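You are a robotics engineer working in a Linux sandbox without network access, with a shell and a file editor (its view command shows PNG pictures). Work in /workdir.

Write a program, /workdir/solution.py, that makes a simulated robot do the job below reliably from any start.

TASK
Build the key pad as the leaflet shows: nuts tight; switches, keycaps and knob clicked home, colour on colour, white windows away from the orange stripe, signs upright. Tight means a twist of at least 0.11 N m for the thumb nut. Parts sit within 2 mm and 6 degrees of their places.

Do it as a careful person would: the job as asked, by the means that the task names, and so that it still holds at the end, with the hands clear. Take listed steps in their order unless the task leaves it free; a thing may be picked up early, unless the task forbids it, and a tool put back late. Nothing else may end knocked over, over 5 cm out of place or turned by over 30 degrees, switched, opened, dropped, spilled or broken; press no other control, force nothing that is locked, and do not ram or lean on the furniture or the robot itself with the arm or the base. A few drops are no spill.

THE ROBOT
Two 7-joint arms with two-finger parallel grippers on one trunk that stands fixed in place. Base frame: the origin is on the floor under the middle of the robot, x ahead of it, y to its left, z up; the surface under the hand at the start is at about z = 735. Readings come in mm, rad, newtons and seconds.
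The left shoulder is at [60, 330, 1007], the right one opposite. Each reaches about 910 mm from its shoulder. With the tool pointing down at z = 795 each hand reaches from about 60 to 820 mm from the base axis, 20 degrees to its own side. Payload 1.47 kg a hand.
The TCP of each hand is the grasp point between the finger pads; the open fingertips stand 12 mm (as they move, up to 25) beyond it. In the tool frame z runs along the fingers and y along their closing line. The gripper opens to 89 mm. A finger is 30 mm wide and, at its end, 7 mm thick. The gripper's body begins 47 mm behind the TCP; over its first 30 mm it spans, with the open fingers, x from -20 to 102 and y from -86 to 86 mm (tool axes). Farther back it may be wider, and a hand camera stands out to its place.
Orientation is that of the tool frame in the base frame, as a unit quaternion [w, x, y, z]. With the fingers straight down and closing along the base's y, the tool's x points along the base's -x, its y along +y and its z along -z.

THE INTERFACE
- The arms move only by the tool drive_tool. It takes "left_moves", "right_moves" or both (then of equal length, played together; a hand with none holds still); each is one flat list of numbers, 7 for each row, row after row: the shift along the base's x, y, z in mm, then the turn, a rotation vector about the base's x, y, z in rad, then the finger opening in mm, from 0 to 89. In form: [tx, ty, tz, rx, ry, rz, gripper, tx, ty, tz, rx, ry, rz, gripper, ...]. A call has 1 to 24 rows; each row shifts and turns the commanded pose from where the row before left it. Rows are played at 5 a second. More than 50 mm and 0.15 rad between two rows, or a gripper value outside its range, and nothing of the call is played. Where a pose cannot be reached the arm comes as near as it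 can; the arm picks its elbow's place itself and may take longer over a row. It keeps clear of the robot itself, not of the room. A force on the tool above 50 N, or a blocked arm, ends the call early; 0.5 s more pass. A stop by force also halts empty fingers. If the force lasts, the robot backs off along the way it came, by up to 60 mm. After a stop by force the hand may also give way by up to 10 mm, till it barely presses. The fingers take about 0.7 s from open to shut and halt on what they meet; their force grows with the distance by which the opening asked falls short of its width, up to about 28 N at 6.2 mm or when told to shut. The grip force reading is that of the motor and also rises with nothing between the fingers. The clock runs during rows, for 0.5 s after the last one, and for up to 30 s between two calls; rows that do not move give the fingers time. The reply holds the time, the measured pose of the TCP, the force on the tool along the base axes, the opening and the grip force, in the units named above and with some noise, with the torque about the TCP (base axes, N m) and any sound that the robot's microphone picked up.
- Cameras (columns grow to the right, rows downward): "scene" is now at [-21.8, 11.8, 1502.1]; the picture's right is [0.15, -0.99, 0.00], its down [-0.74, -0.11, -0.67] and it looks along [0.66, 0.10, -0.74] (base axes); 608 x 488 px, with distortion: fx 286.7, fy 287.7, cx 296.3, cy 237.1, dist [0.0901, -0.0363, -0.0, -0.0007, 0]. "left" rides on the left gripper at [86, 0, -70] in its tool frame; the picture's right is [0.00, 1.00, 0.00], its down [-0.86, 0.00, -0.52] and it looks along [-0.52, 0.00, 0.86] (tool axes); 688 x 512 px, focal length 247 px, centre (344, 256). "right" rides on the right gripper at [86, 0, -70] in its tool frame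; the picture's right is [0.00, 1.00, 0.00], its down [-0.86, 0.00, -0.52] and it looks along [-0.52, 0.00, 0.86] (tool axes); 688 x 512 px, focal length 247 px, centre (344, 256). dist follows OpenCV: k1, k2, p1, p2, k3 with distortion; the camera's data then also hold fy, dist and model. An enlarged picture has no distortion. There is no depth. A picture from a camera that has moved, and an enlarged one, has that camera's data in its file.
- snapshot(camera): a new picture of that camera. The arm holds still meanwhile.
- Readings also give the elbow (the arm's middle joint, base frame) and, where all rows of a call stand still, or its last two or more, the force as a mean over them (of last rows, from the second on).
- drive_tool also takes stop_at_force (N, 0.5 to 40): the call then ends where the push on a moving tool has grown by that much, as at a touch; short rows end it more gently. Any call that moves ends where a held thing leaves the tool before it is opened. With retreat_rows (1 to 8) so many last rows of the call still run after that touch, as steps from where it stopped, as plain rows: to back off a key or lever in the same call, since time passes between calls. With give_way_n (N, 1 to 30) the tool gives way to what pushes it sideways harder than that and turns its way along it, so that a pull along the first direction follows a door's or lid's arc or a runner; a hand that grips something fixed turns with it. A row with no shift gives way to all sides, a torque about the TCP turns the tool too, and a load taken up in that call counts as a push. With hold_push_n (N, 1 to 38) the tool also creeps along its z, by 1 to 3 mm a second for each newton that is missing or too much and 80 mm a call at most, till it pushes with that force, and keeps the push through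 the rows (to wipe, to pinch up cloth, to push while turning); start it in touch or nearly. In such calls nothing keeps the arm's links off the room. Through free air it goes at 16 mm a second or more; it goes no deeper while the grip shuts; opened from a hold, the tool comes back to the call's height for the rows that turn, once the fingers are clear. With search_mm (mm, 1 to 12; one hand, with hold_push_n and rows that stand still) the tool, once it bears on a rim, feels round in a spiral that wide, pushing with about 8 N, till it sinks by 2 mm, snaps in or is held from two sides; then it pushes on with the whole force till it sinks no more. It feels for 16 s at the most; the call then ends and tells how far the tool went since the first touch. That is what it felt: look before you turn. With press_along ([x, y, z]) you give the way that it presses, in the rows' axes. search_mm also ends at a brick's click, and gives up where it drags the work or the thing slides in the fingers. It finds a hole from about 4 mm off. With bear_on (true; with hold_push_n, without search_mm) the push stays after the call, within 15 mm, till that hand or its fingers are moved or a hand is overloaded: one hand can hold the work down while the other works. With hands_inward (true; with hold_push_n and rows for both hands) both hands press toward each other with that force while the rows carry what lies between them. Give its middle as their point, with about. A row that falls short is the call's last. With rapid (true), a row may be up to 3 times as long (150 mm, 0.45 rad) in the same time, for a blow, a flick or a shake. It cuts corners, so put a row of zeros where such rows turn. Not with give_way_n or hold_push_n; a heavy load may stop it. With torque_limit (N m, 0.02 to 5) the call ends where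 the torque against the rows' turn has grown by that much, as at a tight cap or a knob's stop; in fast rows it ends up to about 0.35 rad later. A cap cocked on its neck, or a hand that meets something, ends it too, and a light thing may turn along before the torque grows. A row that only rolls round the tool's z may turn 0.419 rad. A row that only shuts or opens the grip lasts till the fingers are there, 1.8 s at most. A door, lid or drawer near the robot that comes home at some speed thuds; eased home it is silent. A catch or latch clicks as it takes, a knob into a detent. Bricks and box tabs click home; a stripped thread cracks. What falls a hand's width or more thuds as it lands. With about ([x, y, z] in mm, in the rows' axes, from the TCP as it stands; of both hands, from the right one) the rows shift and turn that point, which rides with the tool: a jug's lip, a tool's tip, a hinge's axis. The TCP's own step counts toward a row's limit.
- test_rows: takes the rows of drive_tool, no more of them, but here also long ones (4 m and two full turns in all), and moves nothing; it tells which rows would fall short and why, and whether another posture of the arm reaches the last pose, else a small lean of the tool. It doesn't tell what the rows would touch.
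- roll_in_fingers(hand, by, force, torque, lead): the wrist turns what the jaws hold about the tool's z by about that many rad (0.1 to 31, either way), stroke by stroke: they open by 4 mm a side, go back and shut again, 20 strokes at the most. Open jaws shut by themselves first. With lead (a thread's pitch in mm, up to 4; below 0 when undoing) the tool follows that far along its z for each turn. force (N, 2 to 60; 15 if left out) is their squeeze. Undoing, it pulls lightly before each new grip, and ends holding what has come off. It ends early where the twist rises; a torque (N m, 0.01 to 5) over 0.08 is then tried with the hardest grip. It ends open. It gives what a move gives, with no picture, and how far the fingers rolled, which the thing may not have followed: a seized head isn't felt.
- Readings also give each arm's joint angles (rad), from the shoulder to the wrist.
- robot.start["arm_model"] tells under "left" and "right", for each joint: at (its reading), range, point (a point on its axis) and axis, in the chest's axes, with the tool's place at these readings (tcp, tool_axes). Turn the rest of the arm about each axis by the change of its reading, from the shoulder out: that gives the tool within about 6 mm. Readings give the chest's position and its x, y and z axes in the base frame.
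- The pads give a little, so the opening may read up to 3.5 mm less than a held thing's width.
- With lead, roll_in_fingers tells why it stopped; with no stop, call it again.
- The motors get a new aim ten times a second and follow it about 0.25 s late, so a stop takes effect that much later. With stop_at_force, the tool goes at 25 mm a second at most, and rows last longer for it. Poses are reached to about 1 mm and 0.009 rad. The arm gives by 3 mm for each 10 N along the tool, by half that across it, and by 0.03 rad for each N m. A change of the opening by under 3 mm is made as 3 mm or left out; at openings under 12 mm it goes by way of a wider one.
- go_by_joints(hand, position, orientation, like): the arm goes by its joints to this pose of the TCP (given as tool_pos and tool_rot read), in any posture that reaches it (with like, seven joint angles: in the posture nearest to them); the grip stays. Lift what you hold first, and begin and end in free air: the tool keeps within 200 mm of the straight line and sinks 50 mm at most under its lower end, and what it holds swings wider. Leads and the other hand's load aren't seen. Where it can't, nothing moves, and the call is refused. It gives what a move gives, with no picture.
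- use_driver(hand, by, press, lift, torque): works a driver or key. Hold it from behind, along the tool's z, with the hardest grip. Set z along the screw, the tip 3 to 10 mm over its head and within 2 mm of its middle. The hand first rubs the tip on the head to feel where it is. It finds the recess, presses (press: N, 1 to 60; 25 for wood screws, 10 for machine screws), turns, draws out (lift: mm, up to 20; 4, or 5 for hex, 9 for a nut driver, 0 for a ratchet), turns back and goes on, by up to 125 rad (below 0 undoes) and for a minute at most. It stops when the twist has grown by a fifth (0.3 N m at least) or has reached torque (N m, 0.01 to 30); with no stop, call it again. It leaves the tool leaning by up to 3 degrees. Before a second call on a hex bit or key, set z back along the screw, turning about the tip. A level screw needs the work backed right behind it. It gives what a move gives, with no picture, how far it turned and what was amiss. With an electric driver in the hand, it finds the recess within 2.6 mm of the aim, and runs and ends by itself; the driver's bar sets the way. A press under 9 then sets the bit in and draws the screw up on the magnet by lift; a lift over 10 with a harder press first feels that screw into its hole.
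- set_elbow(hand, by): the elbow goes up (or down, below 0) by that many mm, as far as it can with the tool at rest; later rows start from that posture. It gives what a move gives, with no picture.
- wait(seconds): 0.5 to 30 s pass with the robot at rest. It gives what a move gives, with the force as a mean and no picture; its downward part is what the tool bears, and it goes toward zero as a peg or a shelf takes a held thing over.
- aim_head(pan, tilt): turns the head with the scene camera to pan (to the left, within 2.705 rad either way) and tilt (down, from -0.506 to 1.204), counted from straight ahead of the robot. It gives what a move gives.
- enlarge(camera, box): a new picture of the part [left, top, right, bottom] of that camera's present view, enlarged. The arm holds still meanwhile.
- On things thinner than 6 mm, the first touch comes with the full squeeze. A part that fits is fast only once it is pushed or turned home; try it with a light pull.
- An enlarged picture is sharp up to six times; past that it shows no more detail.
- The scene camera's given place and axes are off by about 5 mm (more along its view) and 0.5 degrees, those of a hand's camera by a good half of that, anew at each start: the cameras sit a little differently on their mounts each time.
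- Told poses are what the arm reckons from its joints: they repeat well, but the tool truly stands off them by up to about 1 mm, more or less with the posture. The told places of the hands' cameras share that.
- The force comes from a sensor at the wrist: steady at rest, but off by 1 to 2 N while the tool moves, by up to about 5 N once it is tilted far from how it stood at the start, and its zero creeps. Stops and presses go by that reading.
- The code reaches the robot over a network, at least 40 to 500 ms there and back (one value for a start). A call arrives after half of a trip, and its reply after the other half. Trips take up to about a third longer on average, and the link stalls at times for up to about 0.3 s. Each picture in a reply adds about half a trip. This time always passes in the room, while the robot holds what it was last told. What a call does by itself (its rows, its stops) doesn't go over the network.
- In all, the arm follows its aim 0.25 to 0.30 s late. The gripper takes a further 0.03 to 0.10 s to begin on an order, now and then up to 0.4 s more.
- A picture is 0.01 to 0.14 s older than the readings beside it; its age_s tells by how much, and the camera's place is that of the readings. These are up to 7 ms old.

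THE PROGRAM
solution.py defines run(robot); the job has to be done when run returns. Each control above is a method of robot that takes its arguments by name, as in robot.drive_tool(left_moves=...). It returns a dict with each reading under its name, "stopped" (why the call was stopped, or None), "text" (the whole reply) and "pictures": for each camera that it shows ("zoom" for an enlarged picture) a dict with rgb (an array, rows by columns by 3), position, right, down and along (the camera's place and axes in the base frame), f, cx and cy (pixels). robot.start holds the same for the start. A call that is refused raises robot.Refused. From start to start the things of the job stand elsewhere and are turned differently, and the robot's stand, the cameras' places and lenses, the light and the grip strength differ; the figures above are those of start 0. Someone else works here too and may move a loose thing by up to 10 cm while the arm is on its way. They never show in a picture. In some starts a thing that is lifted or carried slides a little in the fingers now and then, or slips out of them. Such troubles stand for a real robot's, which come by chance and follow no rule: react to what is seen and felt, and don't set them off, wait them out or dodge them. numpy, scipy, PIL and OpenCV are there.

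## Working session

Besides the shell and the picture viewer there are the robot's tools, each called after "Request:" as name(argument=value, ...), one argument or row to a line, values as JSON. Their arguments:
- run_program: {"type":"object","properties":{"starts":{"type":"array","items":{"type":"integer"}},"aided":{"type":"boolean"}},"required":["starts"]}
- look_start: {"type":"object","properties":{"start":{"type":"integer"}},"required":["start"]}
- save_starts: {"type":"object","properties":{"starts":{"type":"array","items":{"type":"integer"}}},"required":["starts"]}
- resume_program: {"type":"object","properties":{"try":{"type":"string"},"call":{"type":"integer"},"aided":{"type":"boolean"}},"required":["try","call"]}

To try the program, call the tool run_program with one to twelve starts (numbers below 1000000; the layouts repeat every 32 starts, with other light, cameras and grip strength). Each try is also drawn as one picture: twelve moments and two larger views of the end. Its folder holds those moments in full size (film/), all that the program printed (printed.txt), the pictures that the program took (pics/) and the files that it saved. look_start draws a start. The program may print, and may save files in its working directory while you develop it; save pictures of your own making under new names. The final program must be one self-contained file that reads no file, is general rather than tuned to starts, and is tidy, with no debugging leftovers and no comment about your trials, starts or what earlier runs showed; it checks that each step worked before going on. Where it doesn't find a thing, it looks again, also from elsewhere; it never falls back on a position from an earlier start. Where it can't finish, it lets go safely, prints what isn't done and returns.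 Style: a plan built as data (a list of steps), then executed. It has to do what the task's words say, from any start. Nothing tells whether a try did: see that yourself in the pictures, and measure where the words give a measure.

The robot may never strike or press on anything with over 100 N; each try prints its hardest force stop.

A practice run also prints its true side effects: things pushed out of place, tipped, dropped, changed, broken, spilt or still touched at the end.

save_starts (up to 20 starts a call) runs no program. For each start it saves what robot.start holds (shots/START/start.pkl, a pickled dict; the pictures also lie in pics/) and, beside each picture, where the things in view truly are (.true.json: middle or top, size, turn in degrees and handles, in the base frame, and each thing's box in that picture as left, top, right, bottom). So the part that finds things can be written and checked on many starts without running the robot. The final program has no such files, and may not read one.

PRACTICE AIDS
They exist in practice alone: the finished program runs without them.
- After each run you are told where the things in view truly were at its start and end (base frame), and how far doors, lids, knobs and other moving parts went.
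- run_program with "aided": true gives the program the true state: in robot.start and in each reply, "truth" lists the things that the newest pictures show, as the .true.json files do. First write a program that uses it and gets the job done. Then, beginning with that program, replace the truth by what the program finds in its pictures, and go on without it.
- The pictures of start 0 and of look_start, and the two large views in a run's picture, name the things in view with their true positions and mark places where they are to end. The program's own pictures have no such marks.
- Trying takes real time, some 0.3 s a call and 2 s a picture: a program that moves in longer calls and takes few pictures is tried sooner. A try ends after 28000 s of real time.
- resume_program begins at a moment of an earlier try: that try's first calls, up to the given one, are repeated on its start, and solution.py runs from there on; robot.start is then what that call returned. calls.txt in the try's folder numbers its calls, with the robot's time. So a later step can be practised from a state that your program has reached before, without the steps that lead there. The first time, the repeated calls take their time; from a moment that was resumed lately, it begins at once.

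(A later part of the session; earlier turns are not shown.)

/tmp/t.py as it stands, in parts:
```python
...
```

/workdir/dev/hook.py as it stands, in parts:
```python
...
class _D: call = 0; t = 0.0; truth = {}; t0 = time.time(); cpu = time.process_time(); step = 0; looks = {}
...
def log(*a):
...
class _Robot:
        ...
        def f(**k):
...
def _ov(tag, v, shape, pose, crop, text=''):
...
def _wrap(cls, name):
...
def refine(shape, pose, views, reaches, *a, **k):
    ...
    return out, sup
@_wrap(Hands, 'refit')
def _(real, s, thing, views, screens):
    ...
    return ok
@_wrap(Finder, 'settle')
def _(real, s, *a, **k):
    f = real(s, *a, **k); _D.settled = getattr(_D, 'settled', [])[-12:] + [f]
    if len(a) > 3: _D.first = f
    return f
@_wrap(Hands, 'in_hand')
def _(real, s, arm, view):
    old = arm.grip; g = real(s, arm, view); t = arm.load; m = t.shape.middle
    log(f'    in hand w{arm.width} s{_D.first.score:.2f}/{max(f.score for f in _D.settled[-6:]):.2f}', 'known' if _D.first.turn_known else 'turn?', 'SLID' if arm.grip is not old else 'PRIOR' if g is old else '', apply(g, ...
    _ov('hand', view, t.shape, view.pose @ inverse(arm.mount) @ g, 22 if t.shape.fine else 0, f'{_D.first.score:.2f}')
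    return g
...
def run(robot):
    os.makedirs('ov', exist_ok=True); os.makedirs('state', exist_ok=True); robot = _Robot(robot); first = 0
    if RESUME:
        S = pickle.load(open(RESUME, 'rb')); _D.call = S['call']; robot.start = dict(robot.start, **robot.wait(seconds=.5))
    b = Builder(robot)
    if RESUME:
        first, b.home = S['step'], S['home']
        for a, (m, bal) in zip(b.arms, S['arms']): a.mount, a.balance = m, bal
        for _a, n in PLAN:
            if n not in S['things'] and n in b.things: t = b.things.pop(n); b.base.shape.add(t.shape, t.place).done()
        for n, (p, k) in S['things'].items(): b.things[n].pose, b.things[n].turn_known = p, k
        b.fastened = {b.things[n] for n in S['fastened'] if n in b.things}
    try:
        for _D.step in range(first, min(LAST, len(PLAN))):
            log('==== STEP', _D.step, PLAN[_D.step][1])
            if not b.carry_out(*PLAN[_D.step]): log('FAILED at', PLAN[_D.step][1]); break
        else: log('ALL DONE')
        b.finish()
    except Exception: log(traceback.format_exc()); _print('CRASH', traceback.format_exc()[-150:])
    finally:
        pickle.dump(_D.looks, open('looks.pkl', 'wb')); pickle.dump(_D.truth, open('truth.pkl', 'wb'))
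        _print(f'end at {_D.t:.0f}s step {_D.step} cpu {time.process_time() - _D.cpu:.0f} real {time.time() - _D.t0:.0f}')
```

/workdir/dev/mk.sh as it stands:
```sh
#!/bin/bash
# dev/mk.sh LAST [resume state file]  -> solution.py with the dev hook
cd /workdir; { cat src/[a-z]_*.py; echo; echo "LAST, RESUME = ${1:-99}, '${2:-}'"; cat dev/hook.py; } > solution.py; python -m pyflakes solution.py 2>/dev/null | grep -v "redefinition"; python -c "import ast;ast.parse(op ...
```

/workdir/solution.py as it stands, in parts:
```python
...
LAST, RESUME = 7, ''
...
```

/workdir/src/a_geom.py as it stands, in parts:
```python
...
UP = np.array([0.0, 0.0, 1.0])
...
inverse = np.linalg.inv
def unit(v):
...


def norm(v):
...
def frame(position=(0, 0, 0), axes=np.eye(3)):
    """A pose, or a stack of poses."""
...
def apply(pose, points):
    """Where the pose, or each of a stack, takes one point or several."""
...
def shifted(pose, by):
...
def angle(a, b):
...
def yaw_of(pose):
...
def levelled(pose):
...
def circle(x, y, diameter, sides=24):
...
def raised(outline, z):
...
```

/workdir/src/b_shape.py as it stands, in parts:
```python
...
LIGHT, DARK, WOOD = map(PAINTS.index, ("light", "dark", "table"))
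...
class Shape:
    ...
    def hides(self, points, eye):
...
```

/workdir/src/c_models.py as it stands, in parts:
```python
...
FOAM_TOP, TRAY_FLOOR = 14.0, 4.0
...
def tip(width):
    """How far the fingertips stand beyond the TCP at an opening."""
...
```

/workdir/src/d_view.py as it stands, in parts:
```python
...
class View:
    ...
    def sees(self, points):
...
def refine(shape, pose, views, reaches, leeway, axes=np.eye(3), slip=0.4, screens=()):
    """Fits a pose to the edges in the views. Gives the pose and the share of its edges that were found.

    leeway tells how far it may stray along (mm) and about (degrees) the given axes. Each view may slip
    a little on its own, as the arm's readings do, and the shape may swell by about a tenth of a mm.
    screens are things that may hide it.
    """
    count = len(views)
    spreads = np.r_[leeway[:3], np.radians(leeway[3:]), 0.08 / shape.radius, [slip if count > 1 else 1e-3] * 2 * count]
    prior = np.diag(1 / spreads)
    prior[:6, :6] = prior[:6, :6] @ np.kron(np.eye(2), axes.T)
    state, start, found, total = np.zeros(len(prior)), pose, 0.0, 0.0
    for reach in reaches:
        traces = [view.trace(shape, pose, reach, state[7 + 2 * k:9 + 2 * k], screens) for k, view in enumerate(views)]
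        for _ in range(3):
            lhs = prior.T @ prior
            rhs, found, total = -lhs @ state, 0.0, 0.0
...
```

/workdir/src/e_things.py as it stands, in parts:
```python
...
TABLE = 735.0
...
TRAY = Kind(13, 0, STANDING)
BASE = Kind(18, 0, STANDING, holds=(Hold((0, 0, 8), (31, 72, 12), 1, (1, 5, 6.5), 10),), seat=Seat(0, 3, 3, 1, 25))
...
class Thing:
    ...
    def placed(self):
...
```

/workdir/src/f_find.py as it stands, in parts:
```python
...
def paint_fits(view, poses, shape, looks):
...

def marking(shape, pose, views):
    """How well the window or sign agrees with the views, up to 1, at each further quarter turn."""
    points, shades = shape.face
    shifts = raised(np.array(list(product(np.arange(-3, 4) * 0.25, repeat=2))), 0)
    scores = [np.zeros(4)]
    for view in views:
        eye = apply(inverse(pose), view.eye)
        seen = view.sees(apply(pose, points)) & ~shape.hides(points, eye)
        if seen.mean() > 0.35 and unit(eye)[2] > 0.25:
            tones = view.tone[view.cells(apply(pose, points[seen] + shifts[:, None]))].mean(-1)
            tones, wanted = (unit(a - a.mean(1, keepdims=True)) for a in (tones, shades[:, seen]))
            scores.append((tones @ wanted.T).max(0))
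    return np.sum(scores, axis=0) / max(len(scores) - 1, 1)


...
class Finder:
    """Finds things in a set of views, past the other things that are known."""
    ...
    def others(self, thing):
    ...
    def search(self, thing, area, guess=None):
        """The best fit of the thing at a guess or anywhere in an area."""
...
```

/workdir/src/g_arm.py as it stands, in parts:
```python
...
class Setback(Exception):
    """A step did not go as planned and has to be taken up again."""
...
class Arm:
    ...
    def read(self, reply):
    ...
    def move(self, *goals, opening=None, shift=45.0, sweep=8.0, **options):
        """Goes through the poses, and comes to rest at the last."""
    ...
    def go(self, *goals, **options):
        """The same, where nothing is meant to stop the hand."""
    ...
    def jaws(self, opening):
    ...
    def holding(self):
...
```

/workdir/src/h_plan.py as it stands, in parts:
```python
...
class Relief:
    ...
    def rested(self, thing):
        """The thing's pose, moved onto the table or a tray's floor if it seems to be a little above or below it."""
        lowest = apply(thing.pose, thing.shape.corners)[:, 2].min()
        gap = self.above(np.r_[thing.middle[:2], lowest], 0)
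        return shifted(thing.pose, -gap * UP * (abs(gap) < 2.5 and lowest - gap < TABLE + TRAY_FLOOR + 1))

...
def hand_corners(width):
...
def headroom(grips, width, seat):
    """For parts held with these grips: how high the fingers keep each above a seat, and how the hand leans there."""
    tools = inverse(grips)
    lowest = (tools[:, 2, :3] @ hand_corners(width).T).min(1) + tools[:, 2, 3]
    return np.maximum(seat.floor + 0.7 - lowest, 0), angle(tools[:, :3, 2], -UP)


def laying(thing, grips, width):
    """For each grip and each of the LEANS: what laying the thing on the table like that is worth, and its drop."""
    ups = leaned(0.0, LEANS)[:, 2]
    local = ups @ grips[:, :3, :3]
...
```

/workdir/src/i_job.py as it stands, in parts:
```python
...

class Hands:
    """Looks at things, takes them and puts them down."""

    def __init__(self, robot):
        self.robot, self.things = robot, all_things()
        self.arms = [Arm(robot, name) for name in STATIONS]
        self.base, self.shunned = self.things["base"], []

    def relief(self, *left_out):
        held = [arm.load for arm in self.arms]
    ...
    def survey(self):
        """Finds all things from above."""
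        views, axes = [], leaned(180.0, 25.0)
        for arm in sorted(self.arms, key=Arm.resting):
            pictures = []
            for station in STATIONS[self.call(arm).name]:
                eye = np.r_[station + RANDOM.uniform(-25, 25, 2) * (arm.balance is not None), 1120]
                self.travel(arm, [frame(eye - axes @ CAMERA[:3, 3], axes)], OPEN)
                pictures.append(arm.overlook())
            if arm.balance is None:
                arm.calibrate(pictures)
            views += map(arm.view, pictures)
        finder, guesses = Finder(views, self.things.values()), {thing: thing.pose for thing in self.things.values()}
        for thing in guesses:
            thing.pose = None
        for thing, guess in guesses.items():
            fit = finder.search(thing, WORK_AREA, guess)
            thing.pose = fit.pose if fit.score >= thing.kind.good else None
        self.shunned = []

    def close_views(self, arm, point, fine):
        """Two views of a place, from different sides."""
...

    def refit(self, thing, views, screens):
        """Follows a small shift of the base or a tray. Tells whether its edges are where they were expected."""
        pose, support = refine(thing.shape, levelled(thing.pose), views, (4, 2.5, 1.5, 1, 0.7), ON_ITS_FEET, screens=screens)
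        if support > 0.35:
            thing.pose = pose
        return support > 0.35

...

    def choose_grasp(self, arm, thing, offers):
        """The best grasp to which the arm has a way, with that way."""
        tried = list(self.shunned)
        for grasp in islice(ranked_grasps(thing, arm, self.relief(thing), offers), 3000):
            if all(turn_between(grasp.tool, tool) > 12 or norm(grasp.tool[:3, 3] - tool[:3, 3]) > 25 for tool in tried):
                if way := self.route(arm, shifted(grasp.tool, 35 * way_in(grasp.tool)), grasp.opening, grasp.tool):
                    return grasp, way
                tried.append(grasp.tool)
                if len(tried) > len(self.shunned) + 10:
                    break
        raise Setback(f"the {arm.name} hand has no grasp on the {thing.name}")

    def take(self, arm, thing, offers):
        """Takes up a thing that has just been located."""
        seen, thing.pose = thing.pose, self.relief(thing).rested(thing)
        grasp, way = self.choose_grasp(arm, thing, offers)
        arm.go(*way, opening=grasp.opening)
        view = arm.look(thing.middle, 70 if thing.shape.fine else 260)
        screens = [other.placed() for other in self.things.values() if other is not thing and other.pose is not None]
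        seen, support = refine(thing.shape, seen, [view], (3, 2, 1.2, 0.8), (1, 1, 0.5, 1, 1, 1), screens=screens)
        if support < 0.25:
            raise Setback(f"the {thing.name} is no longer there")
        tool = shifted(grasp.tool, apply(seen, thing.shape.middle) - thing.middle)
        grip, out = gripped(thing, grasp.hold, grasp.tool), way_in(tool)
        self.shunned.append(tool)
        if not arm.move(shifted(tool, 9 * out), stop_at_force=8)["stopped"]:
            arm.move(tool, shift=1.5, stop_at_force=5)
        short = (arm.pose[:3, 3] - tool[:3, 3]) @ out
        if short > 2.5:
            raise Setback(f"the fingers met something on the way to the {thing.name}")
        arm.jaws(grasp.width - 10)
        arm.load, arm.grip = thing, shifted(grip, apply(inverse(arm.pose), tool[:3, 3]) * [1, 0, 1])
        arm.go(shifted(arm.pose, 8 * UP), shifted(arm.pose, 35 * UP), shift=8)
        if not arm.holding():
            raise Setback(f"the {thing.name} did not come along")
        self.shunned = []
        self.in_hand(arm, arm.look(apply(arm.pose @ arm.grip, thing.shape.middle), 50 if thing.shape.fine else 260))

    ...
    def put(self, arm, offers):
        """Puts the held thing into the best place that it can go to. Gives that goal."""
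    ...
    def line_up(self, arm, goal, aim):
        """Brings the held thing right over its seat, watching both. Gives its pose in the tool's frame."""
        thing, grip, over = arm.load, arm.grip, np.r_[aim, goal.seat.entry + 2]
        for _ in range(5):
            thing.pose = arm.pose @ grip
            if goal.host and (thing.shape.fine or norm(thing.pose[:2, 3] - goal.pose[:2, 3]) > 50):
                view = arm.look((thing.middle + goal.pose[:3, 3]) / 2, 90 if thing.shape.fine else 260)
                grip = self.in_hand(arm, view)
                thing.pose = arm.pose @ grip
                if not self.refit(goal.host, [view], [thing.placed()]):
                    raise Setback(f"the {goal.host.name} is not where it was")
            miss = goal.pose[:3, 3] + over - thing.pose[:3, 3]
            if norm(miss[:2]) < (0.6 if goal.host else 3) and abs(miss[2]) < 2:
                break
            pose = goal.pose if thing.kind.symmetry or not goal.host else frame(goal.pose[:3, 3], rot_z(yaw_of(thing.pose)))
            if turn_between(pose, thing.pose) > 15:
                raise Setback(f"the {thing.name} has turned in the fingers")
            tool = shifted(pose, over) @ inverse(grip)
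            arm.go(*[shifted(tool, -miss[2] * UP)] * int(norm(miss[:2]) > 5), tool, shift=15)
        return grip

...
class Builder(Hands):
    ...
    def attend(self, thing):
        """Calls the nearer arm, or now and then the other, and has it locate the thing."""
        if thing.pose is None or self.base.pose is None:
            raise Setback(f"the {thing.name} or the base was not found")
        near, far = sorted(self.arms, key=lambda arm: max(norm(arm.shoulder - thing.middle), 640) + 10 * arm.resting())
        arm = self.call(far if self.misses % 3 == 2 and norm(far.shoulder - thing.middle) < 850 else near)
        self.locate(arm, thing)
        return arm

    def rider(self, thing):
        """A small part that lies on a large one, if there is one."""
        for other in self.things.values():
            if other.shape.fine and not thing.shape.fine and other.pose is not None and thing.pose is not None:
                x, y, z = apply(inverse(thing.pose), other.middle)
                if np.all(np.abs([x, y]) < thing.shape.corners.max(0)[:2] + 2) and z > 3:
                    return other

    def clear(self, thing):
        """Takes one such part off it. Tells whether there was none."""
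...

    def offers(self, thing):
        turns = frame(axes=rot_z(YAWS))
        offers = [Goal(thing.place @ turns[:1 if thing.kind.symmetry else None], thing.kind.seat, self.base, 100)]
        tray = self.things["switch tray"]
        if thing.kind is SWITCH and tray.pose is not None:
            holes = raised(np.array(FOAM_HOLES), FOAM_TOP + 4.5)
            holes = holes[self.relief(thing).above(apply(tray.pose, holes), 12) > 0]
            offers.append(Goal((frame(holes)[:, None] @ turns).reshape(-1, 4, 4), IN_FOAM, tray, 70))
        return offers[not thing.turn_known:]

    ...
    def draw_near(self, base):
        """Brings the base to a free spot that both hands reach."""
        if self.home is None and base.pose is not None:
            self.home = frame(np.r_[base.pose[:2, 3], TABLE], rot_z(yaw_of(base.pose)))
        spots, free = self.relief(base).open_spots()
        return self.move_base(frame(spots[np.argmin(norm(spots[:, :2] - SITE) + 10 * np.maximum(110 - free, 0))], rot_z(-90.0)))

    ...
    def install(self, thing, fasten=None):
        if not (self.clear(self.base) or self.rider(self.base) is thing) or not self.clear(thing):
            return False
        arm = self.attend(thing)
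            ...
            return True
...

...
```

```bash
cd /workdir; python - <<'E'
p='src/f_find.py'; s=open(p).read()
s=s.replace('''def marking(shape, pose, views):''','''def tints_fit(shape, pose, views, screens):
    """How well the bright paints that are in view fit, each counting alike; 1 if there is none."""
    paints, fits = [], []
    for view in views:
        look = shape.look(unit(apply(inverse(pose), view.eye) - shape.middle), 12000)
        look = look[(look[:, 3] > WOOD) & (look[:, 4] > 0)]
        points = apply(pose, look[:, :3] + shape.middle)
        look = look[view.sees(points) & ~np.any([screen.hides(points, view.eye) for screen in screens], axis=0)]
        paints, fits = np.r_[paints, look[:, 3]], np.r_[fits, paint_fits(view, pose, shape, look)]
    return np.mean([fits[paints == paint].mean() for paint in set(paints) if np.sum(paints == paint) > 5] or [1.0])


def marking(shape, pose, views):''')
open(p,'w').write(s)
p='src/d_view.py'; s=open(p).read()
s=s.replace("0.08 / shape.radius, [slip","max(0.08 / shape.radius, 0.002), [slip")
open(p,'w').write(s)
p='src/h_plan.py'; s=open(p).read()
s=s.replace("(abs(gap) < 2.5 and lowest - gap < TABLE + TRAY_FLOOR + 1)","(gap < 2.5 and lowest - gap < TABLE + TRAY_FLOOR + 1)")
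s=s.replace('''    """For parts held with these grips: how high the fingers keep each above a seat, and how the hand leans there."""
    tools = inverse(grips)
    lowest = (tools[:, 2, :3] @ hand_corners(width).T).min(1) + tools[:, 2, 3]
    return np.maximum(seat.floor + 0.7 - lowest, 0), angle(tools[:, :3, 2], -UP)
''','''    """For parts held with these grips: how high the fingers keep each above a seat, and how the hand leans there.

    A part that is held far from its middle cannot be aimed well enough, and gets no height that would do.
    """
    tools = inverse(grips)
    lowest = (tools[:, 2, :3] @ hand_corners(width).T).min(1) + tools[:, 2, 3]
    central = norm(apply(tools, [0, 0, tip(width)])[:, :2]) < 30
    return np.where(central, np.maximum(seat.floor + 0.7 - lowest, 0), 99), angle(tools[:, :3, 2], -UP)
''')
open(p,'w').write(s)
p='src/i_job.py'; s=open(p).read()
old=s[s.index("    def refit("):s.index("    def choose_grasp(")]
new='''    def refit(self, host, views, screens, needed=True):
        """Follows a small shift of the base or a tray. If it is needed and not there, the table is out of date."""
        for shift in [(0, 0, 0), *raised(circle(0, 0, 12, 4), 0)]:
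            pose, support = refine(host.shape, levelled(host.pose) @ frame(shift), views, (4, 2.5, 1.5, 1, 0.7),
                                   ON_ITS_FEET, screens=screens)
            if support > 0.4 and tints_fit(host.shape, pose, views, screens) > 0.15:
                host.pose = pose
                return
        if needed:
            self.outdated = True
            raise Setback(f"the {host.name} is not where it was")

    def locate(self, arm, thing):
        """Finds the thing exactly, and its neighbours with it."""
        middle = thing.middle
        views = self.close_views(arm, middle, thing.shape.fine)
        finder = Finder(views, self.things.values())
        near = [other for other in finder.others(thing) if norm(other.middle - middle) < other.shape.radius + 35]
        for host in near:
            if host.kind in (BASE, TRAY):
                self.refit(host, views, [other.placed() for other in (thing, *near) if other is not host],
                           host is self.base and lies_on(middle, host))
        fit = finder.search(thing, middle[:2] + np.array([[-45.0], [45.0]]), thing.pose)
        if fit.score < thing.kind.good:
            self.outdated = True
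            raise Setback(f"the {thing.name} is not where it was")
        thing.pose, thing.turn_known = fit.pose, fit.turn_known
        for other in near:
            if other.shape.fine and (fit := finder.fit(other, other.pose)).score >= other.kind.good:
                other.pose = fit.pose

'''
s=s.replace(old,new)
s=s.replace('''class Hands:
''','''def lies_on(point, thing):
    local = apply(inverse(thing.pose), point)
    return local[2] > 3 and np.all(np.abs(local[:2]) < thing.shape.corners.max(0)[:2] + 2)


class Hands:
''')
s=s.replace('''        self.base, self.shunned = self.things["base"], []
''','''        self.base, self.outdated = self.things["base"], True
        self.shunned = []   # grasps that have failed
''')
s=s.replace('''            thing.pose = fit.pose if fit.score >= thing.kind.good else None
        self.shunned = []
''','''            thing.pose = fit.pose if fit.score >= thing.kind.good else None
        self.outdated = False
''')
s=s.replace('''                if not self.refit(goal.host, [view], [thing.placed()]):
                    raise Setback(f"the {goal.host.name} is not where it was")
''','''                self.refit(goal.host, [view], [thing.placed()])
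''')
s=s.replace('''        arm.load, arm.grip = thing, shifted(grip, apply(inverse(arm.pose), tool[:3, 3]) * [1, 0, 1])
        arm.go(shifted(arm.pose, 8 * UP), shifted(arm.pose, 35 * UP), shift=8)
        if not arm.holding():
            raise Setback(f"the {thing.name} did not come along")
''','''        grip = shifted(grip, apply(inverse(arm.pose), tool[:3, 3]) * [1, 0, 1])
        if arm.move(shifted(arm.pose, 35 * UP), shift=5, stop_at_force=20 if thing is self.base else 5)["stopped"] or not arm.holding():
            arm.jaws(grasp.opening)
            raise Setback(f"the {thing.name} did not come along")
        arm.load, arm.grip = thing, grip
''')
old=s[s.index("    def rider("):s.index("    def offers(")]
new='''    def clear(self, carrier, but=None):
        """Takes one small part off a large one that it lies on. Tells whether there was none."""
        for rider in self.things.values():
            if rider.shape.fine and rider is not but and rider.pose is not None and lies_on(rider.middle, carrier):
                arm = self.attend(rider)
                if lies_on(rider.middle, carrier):
                    self.take(arm, rider, [])
                    self.put(arm, [])
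                return False
        return True

'''
s=s.replace(old,new)
s=s.replace('''        if not (self.clear(self.base) or self.rider(self.base) is thing) or not self.clear(thing):
''','''        if not (self.clear(self.base, thing) and (thing.shape.fine or self.clear(thing))):
''')
s=s.replace('''        if thing.pose is None or self.base.pose is None:
            raise Setback(f"the {thing.name} or the base was not found")
        near, far''','''        near, far''')
s=s.replace('''                if thing.pose is None or self.base.pose is None:
                    self.survey()
''','''                if self.outdated or thing.pose is None or self.base.pose is None:
                    self.survey()
                if thing.pose is None or self.base.pose is None:
                    raise Setback("it was not found, or the base was not")
''')
s=s.replace("if self.home is None and base.pose is not None:","if self.home is None:")
open(p,'w').write(s)
p='dev/hook.py'; s=open(p).read()
old=s[s.index("@_wrap(Hands, 'refit')"):s.index("@_wrap(Finder, 'settle')")]
new='''_tints = tints_fit
def tints_fit(*a):
    _D.tints = _tints(*a); return _D.tints
@_wrap(Hands, 'refit')
def _(real, s, thing, views, screens, *a):
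    old = thing.pose; _D.tints = -9
    try: real(s, thing, views, screens, *a)
    finally:
        if len(views) == 1 or thing is s.base or thing.pose is old: log(f'    refit {thing.name} e{_D.support:.2f} c{_D.tints:.2f}', 'NO' if thing.pose is old else thing.pose[:3, 3] - old[:3, 3], f'dyaw {yaw_of(thing.pose) - yaw_of(old):.1f} z {thing.pose[2, 3]:.1f}')
        if len(views) == 1 or thing.pose is old: _ov('host', views[0], thing.shape, thing.pose, 0, f'{_D.support:.2f}')
'''
s=s.replace(old,new)
s=s.replace("            log('==== STEP'","            if _D.step in SKIP: continue\n            log('==== STEP'")
s=s.replace("        first, b.home = S['step'], S['home']","        first, b.home, b.outdated = S['step'], S['home'], False")
s=s.replace("max(f.score for f in _D.settled[-6:]):.2f}","_D.best.score:.2f}").replace("@_wrap(Hands, 'in_hand')","@_wrap(Finder, 'fit')\ndef _(real, s, *a):\n    _D.best = real(s, *a); return _D.best\n@_wrap(Hands, 'in_hand')")
s=s.replace("_D.settled = getattr(_D, 'settled', [])[-12:] + [f]","pass")
open(p,'w').write(s)
p='dev/mk.sh'; s=open(p).read()
s=s.replace('''echo "LAST, RESUME = ${1:-99}, '${2:-}'";''','''echo "LAST, RESUME, SKIP = ${1:-99}, '${2:-}', [$SKIP]"; cat dev/hook.py ${EXTRA:-}; true''').replace(" cat dev/hook.py; } >","; } >")
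open(p,'w').write(s)
E
cat dev/mk.sh; sed -i 's/out.append(f.{s:.2f}@/out.append(f'"'"'{tints_fit(b.shape,T,V,[n.placed()]):+.2f}@/' /tmp/t.py; python /tmp/t.py
```

```text
#!/bin/bash
# dev/mk.sh LAST [resume state file]  -> solution.py with the dev hook
cd /workdir; { cat src/[a-z]_*.py; echo; echo "LAST, RESUME, SKIP = ${1:-99}, '${2:-}', [$SKIP]"; cat dev/hook.py ${EXTRA:-}; true; } > solution.py; python -m pyflakes solution.py 2>/dev/null | grep -v "redefinition"; python -c "import ast;ast.parse(open('solution.py').read())"
017_start10 [157] +0.61@0 -0.34@5 -0.32@10 -0.48@-11 -0.39@19 -0.62@-18 -0.49@-0 -0.47@0 +0.74@39
017_start10 [159] +0.15@-0 -0.14@6 -0.14@10 -0.45@-12 +0.69@18 -0.57@-19 -0.43@-0 -0.45@-0 +1.00@38
017_start10 [165, 168] +0.62@-0 +0.05@5 -0.51@10 -0.54@-10 -0.41@19 -0.72@-19 -0.83@-0 -0.82@-0 -0.47@40
017_start0 [1022] +0.16@0 -0.60@7 -0.70@11 -0.81@-10 -0.72@19 -0.95@-19 -0.75@0 -0.45@0 -0.31@41
017_start8 [753, 756] -0.69@-0 -0.68@4 -0.73@10 -0.03@-9 -0.70@19 +0.18@-19 -0.96@-0 -0.92@-0 -0.64@38
```

```bash
cd /workdir && wc -l src/*.py dev/*.py && cat dev/mk.sh dev/lg.sh
```

```text
   120 src/a_geom.py
   154 src/b_shape.py
   150 src/c_models.py
   168 src/d_view.py
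    92 src/e_things.py
   208 src/f_find.py
   138 src/g_arm.py
   274 src/h_plan.py
   391 src/i_job.py
    47 dev/ba.py
    52 dev/core.py
    18 dev/ex1.py
    27 dev/ex10.py
    26 dev/ex2.py
    11 dev/ex3.py
    28 dev/ex4.py
    25 dev/ex5.py
    26 dev/ex6.py
    32 dev/ex7.py
    13 dev/ex8.py
    31 dev/ex9.py
    16 dev/exc.py
    88 dev/exlib.py
    40 dev/fingerfit.py
    70 dev/fitdims.py
   140 dev/hook.py
    31 dev/kin.py
     6 dev/mkworld.py
    10 dev/mont.py
    21 dev/tplan.py
    16 dev/tsurvey.py
    12 dev/vrel.py
  2481 total
#!/bin/bash
# dev/mk.sh LAST [resume state file]  -> solution.py with the dev hook
cd /workdir; { cat src/[a-z]_*.py; echo; echo "LAST, RESUME, SKIP = ${1:-99}, '${2:-}', [$SKIP]"; cat dev/hook.py ${EXTRA:-}; true; } > solution.py; python -m pyflakes solution.py 2>/dev/null | grep -v "redefinition"; python -c "import ast;ast.parse(open('solution.py').read())"
#!/bin/bash
# dev/lg.sh run [grep -v pattern]
f=/workdir/runs/$1/log.txt; [ -f $f ] || f=/workdir/runs/$1/printed.txt
grep -v '^\.$' $f | grep -Ev "${2:-^$}" | sed -E 's/ +/ /g; s/\[ /[/g; s/ \]/]/g; s/^(\[[0-9]+) [0-9]+s/\1/; s/the force on the tool changed.*/TOUCH/' | cut -c1-170
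```

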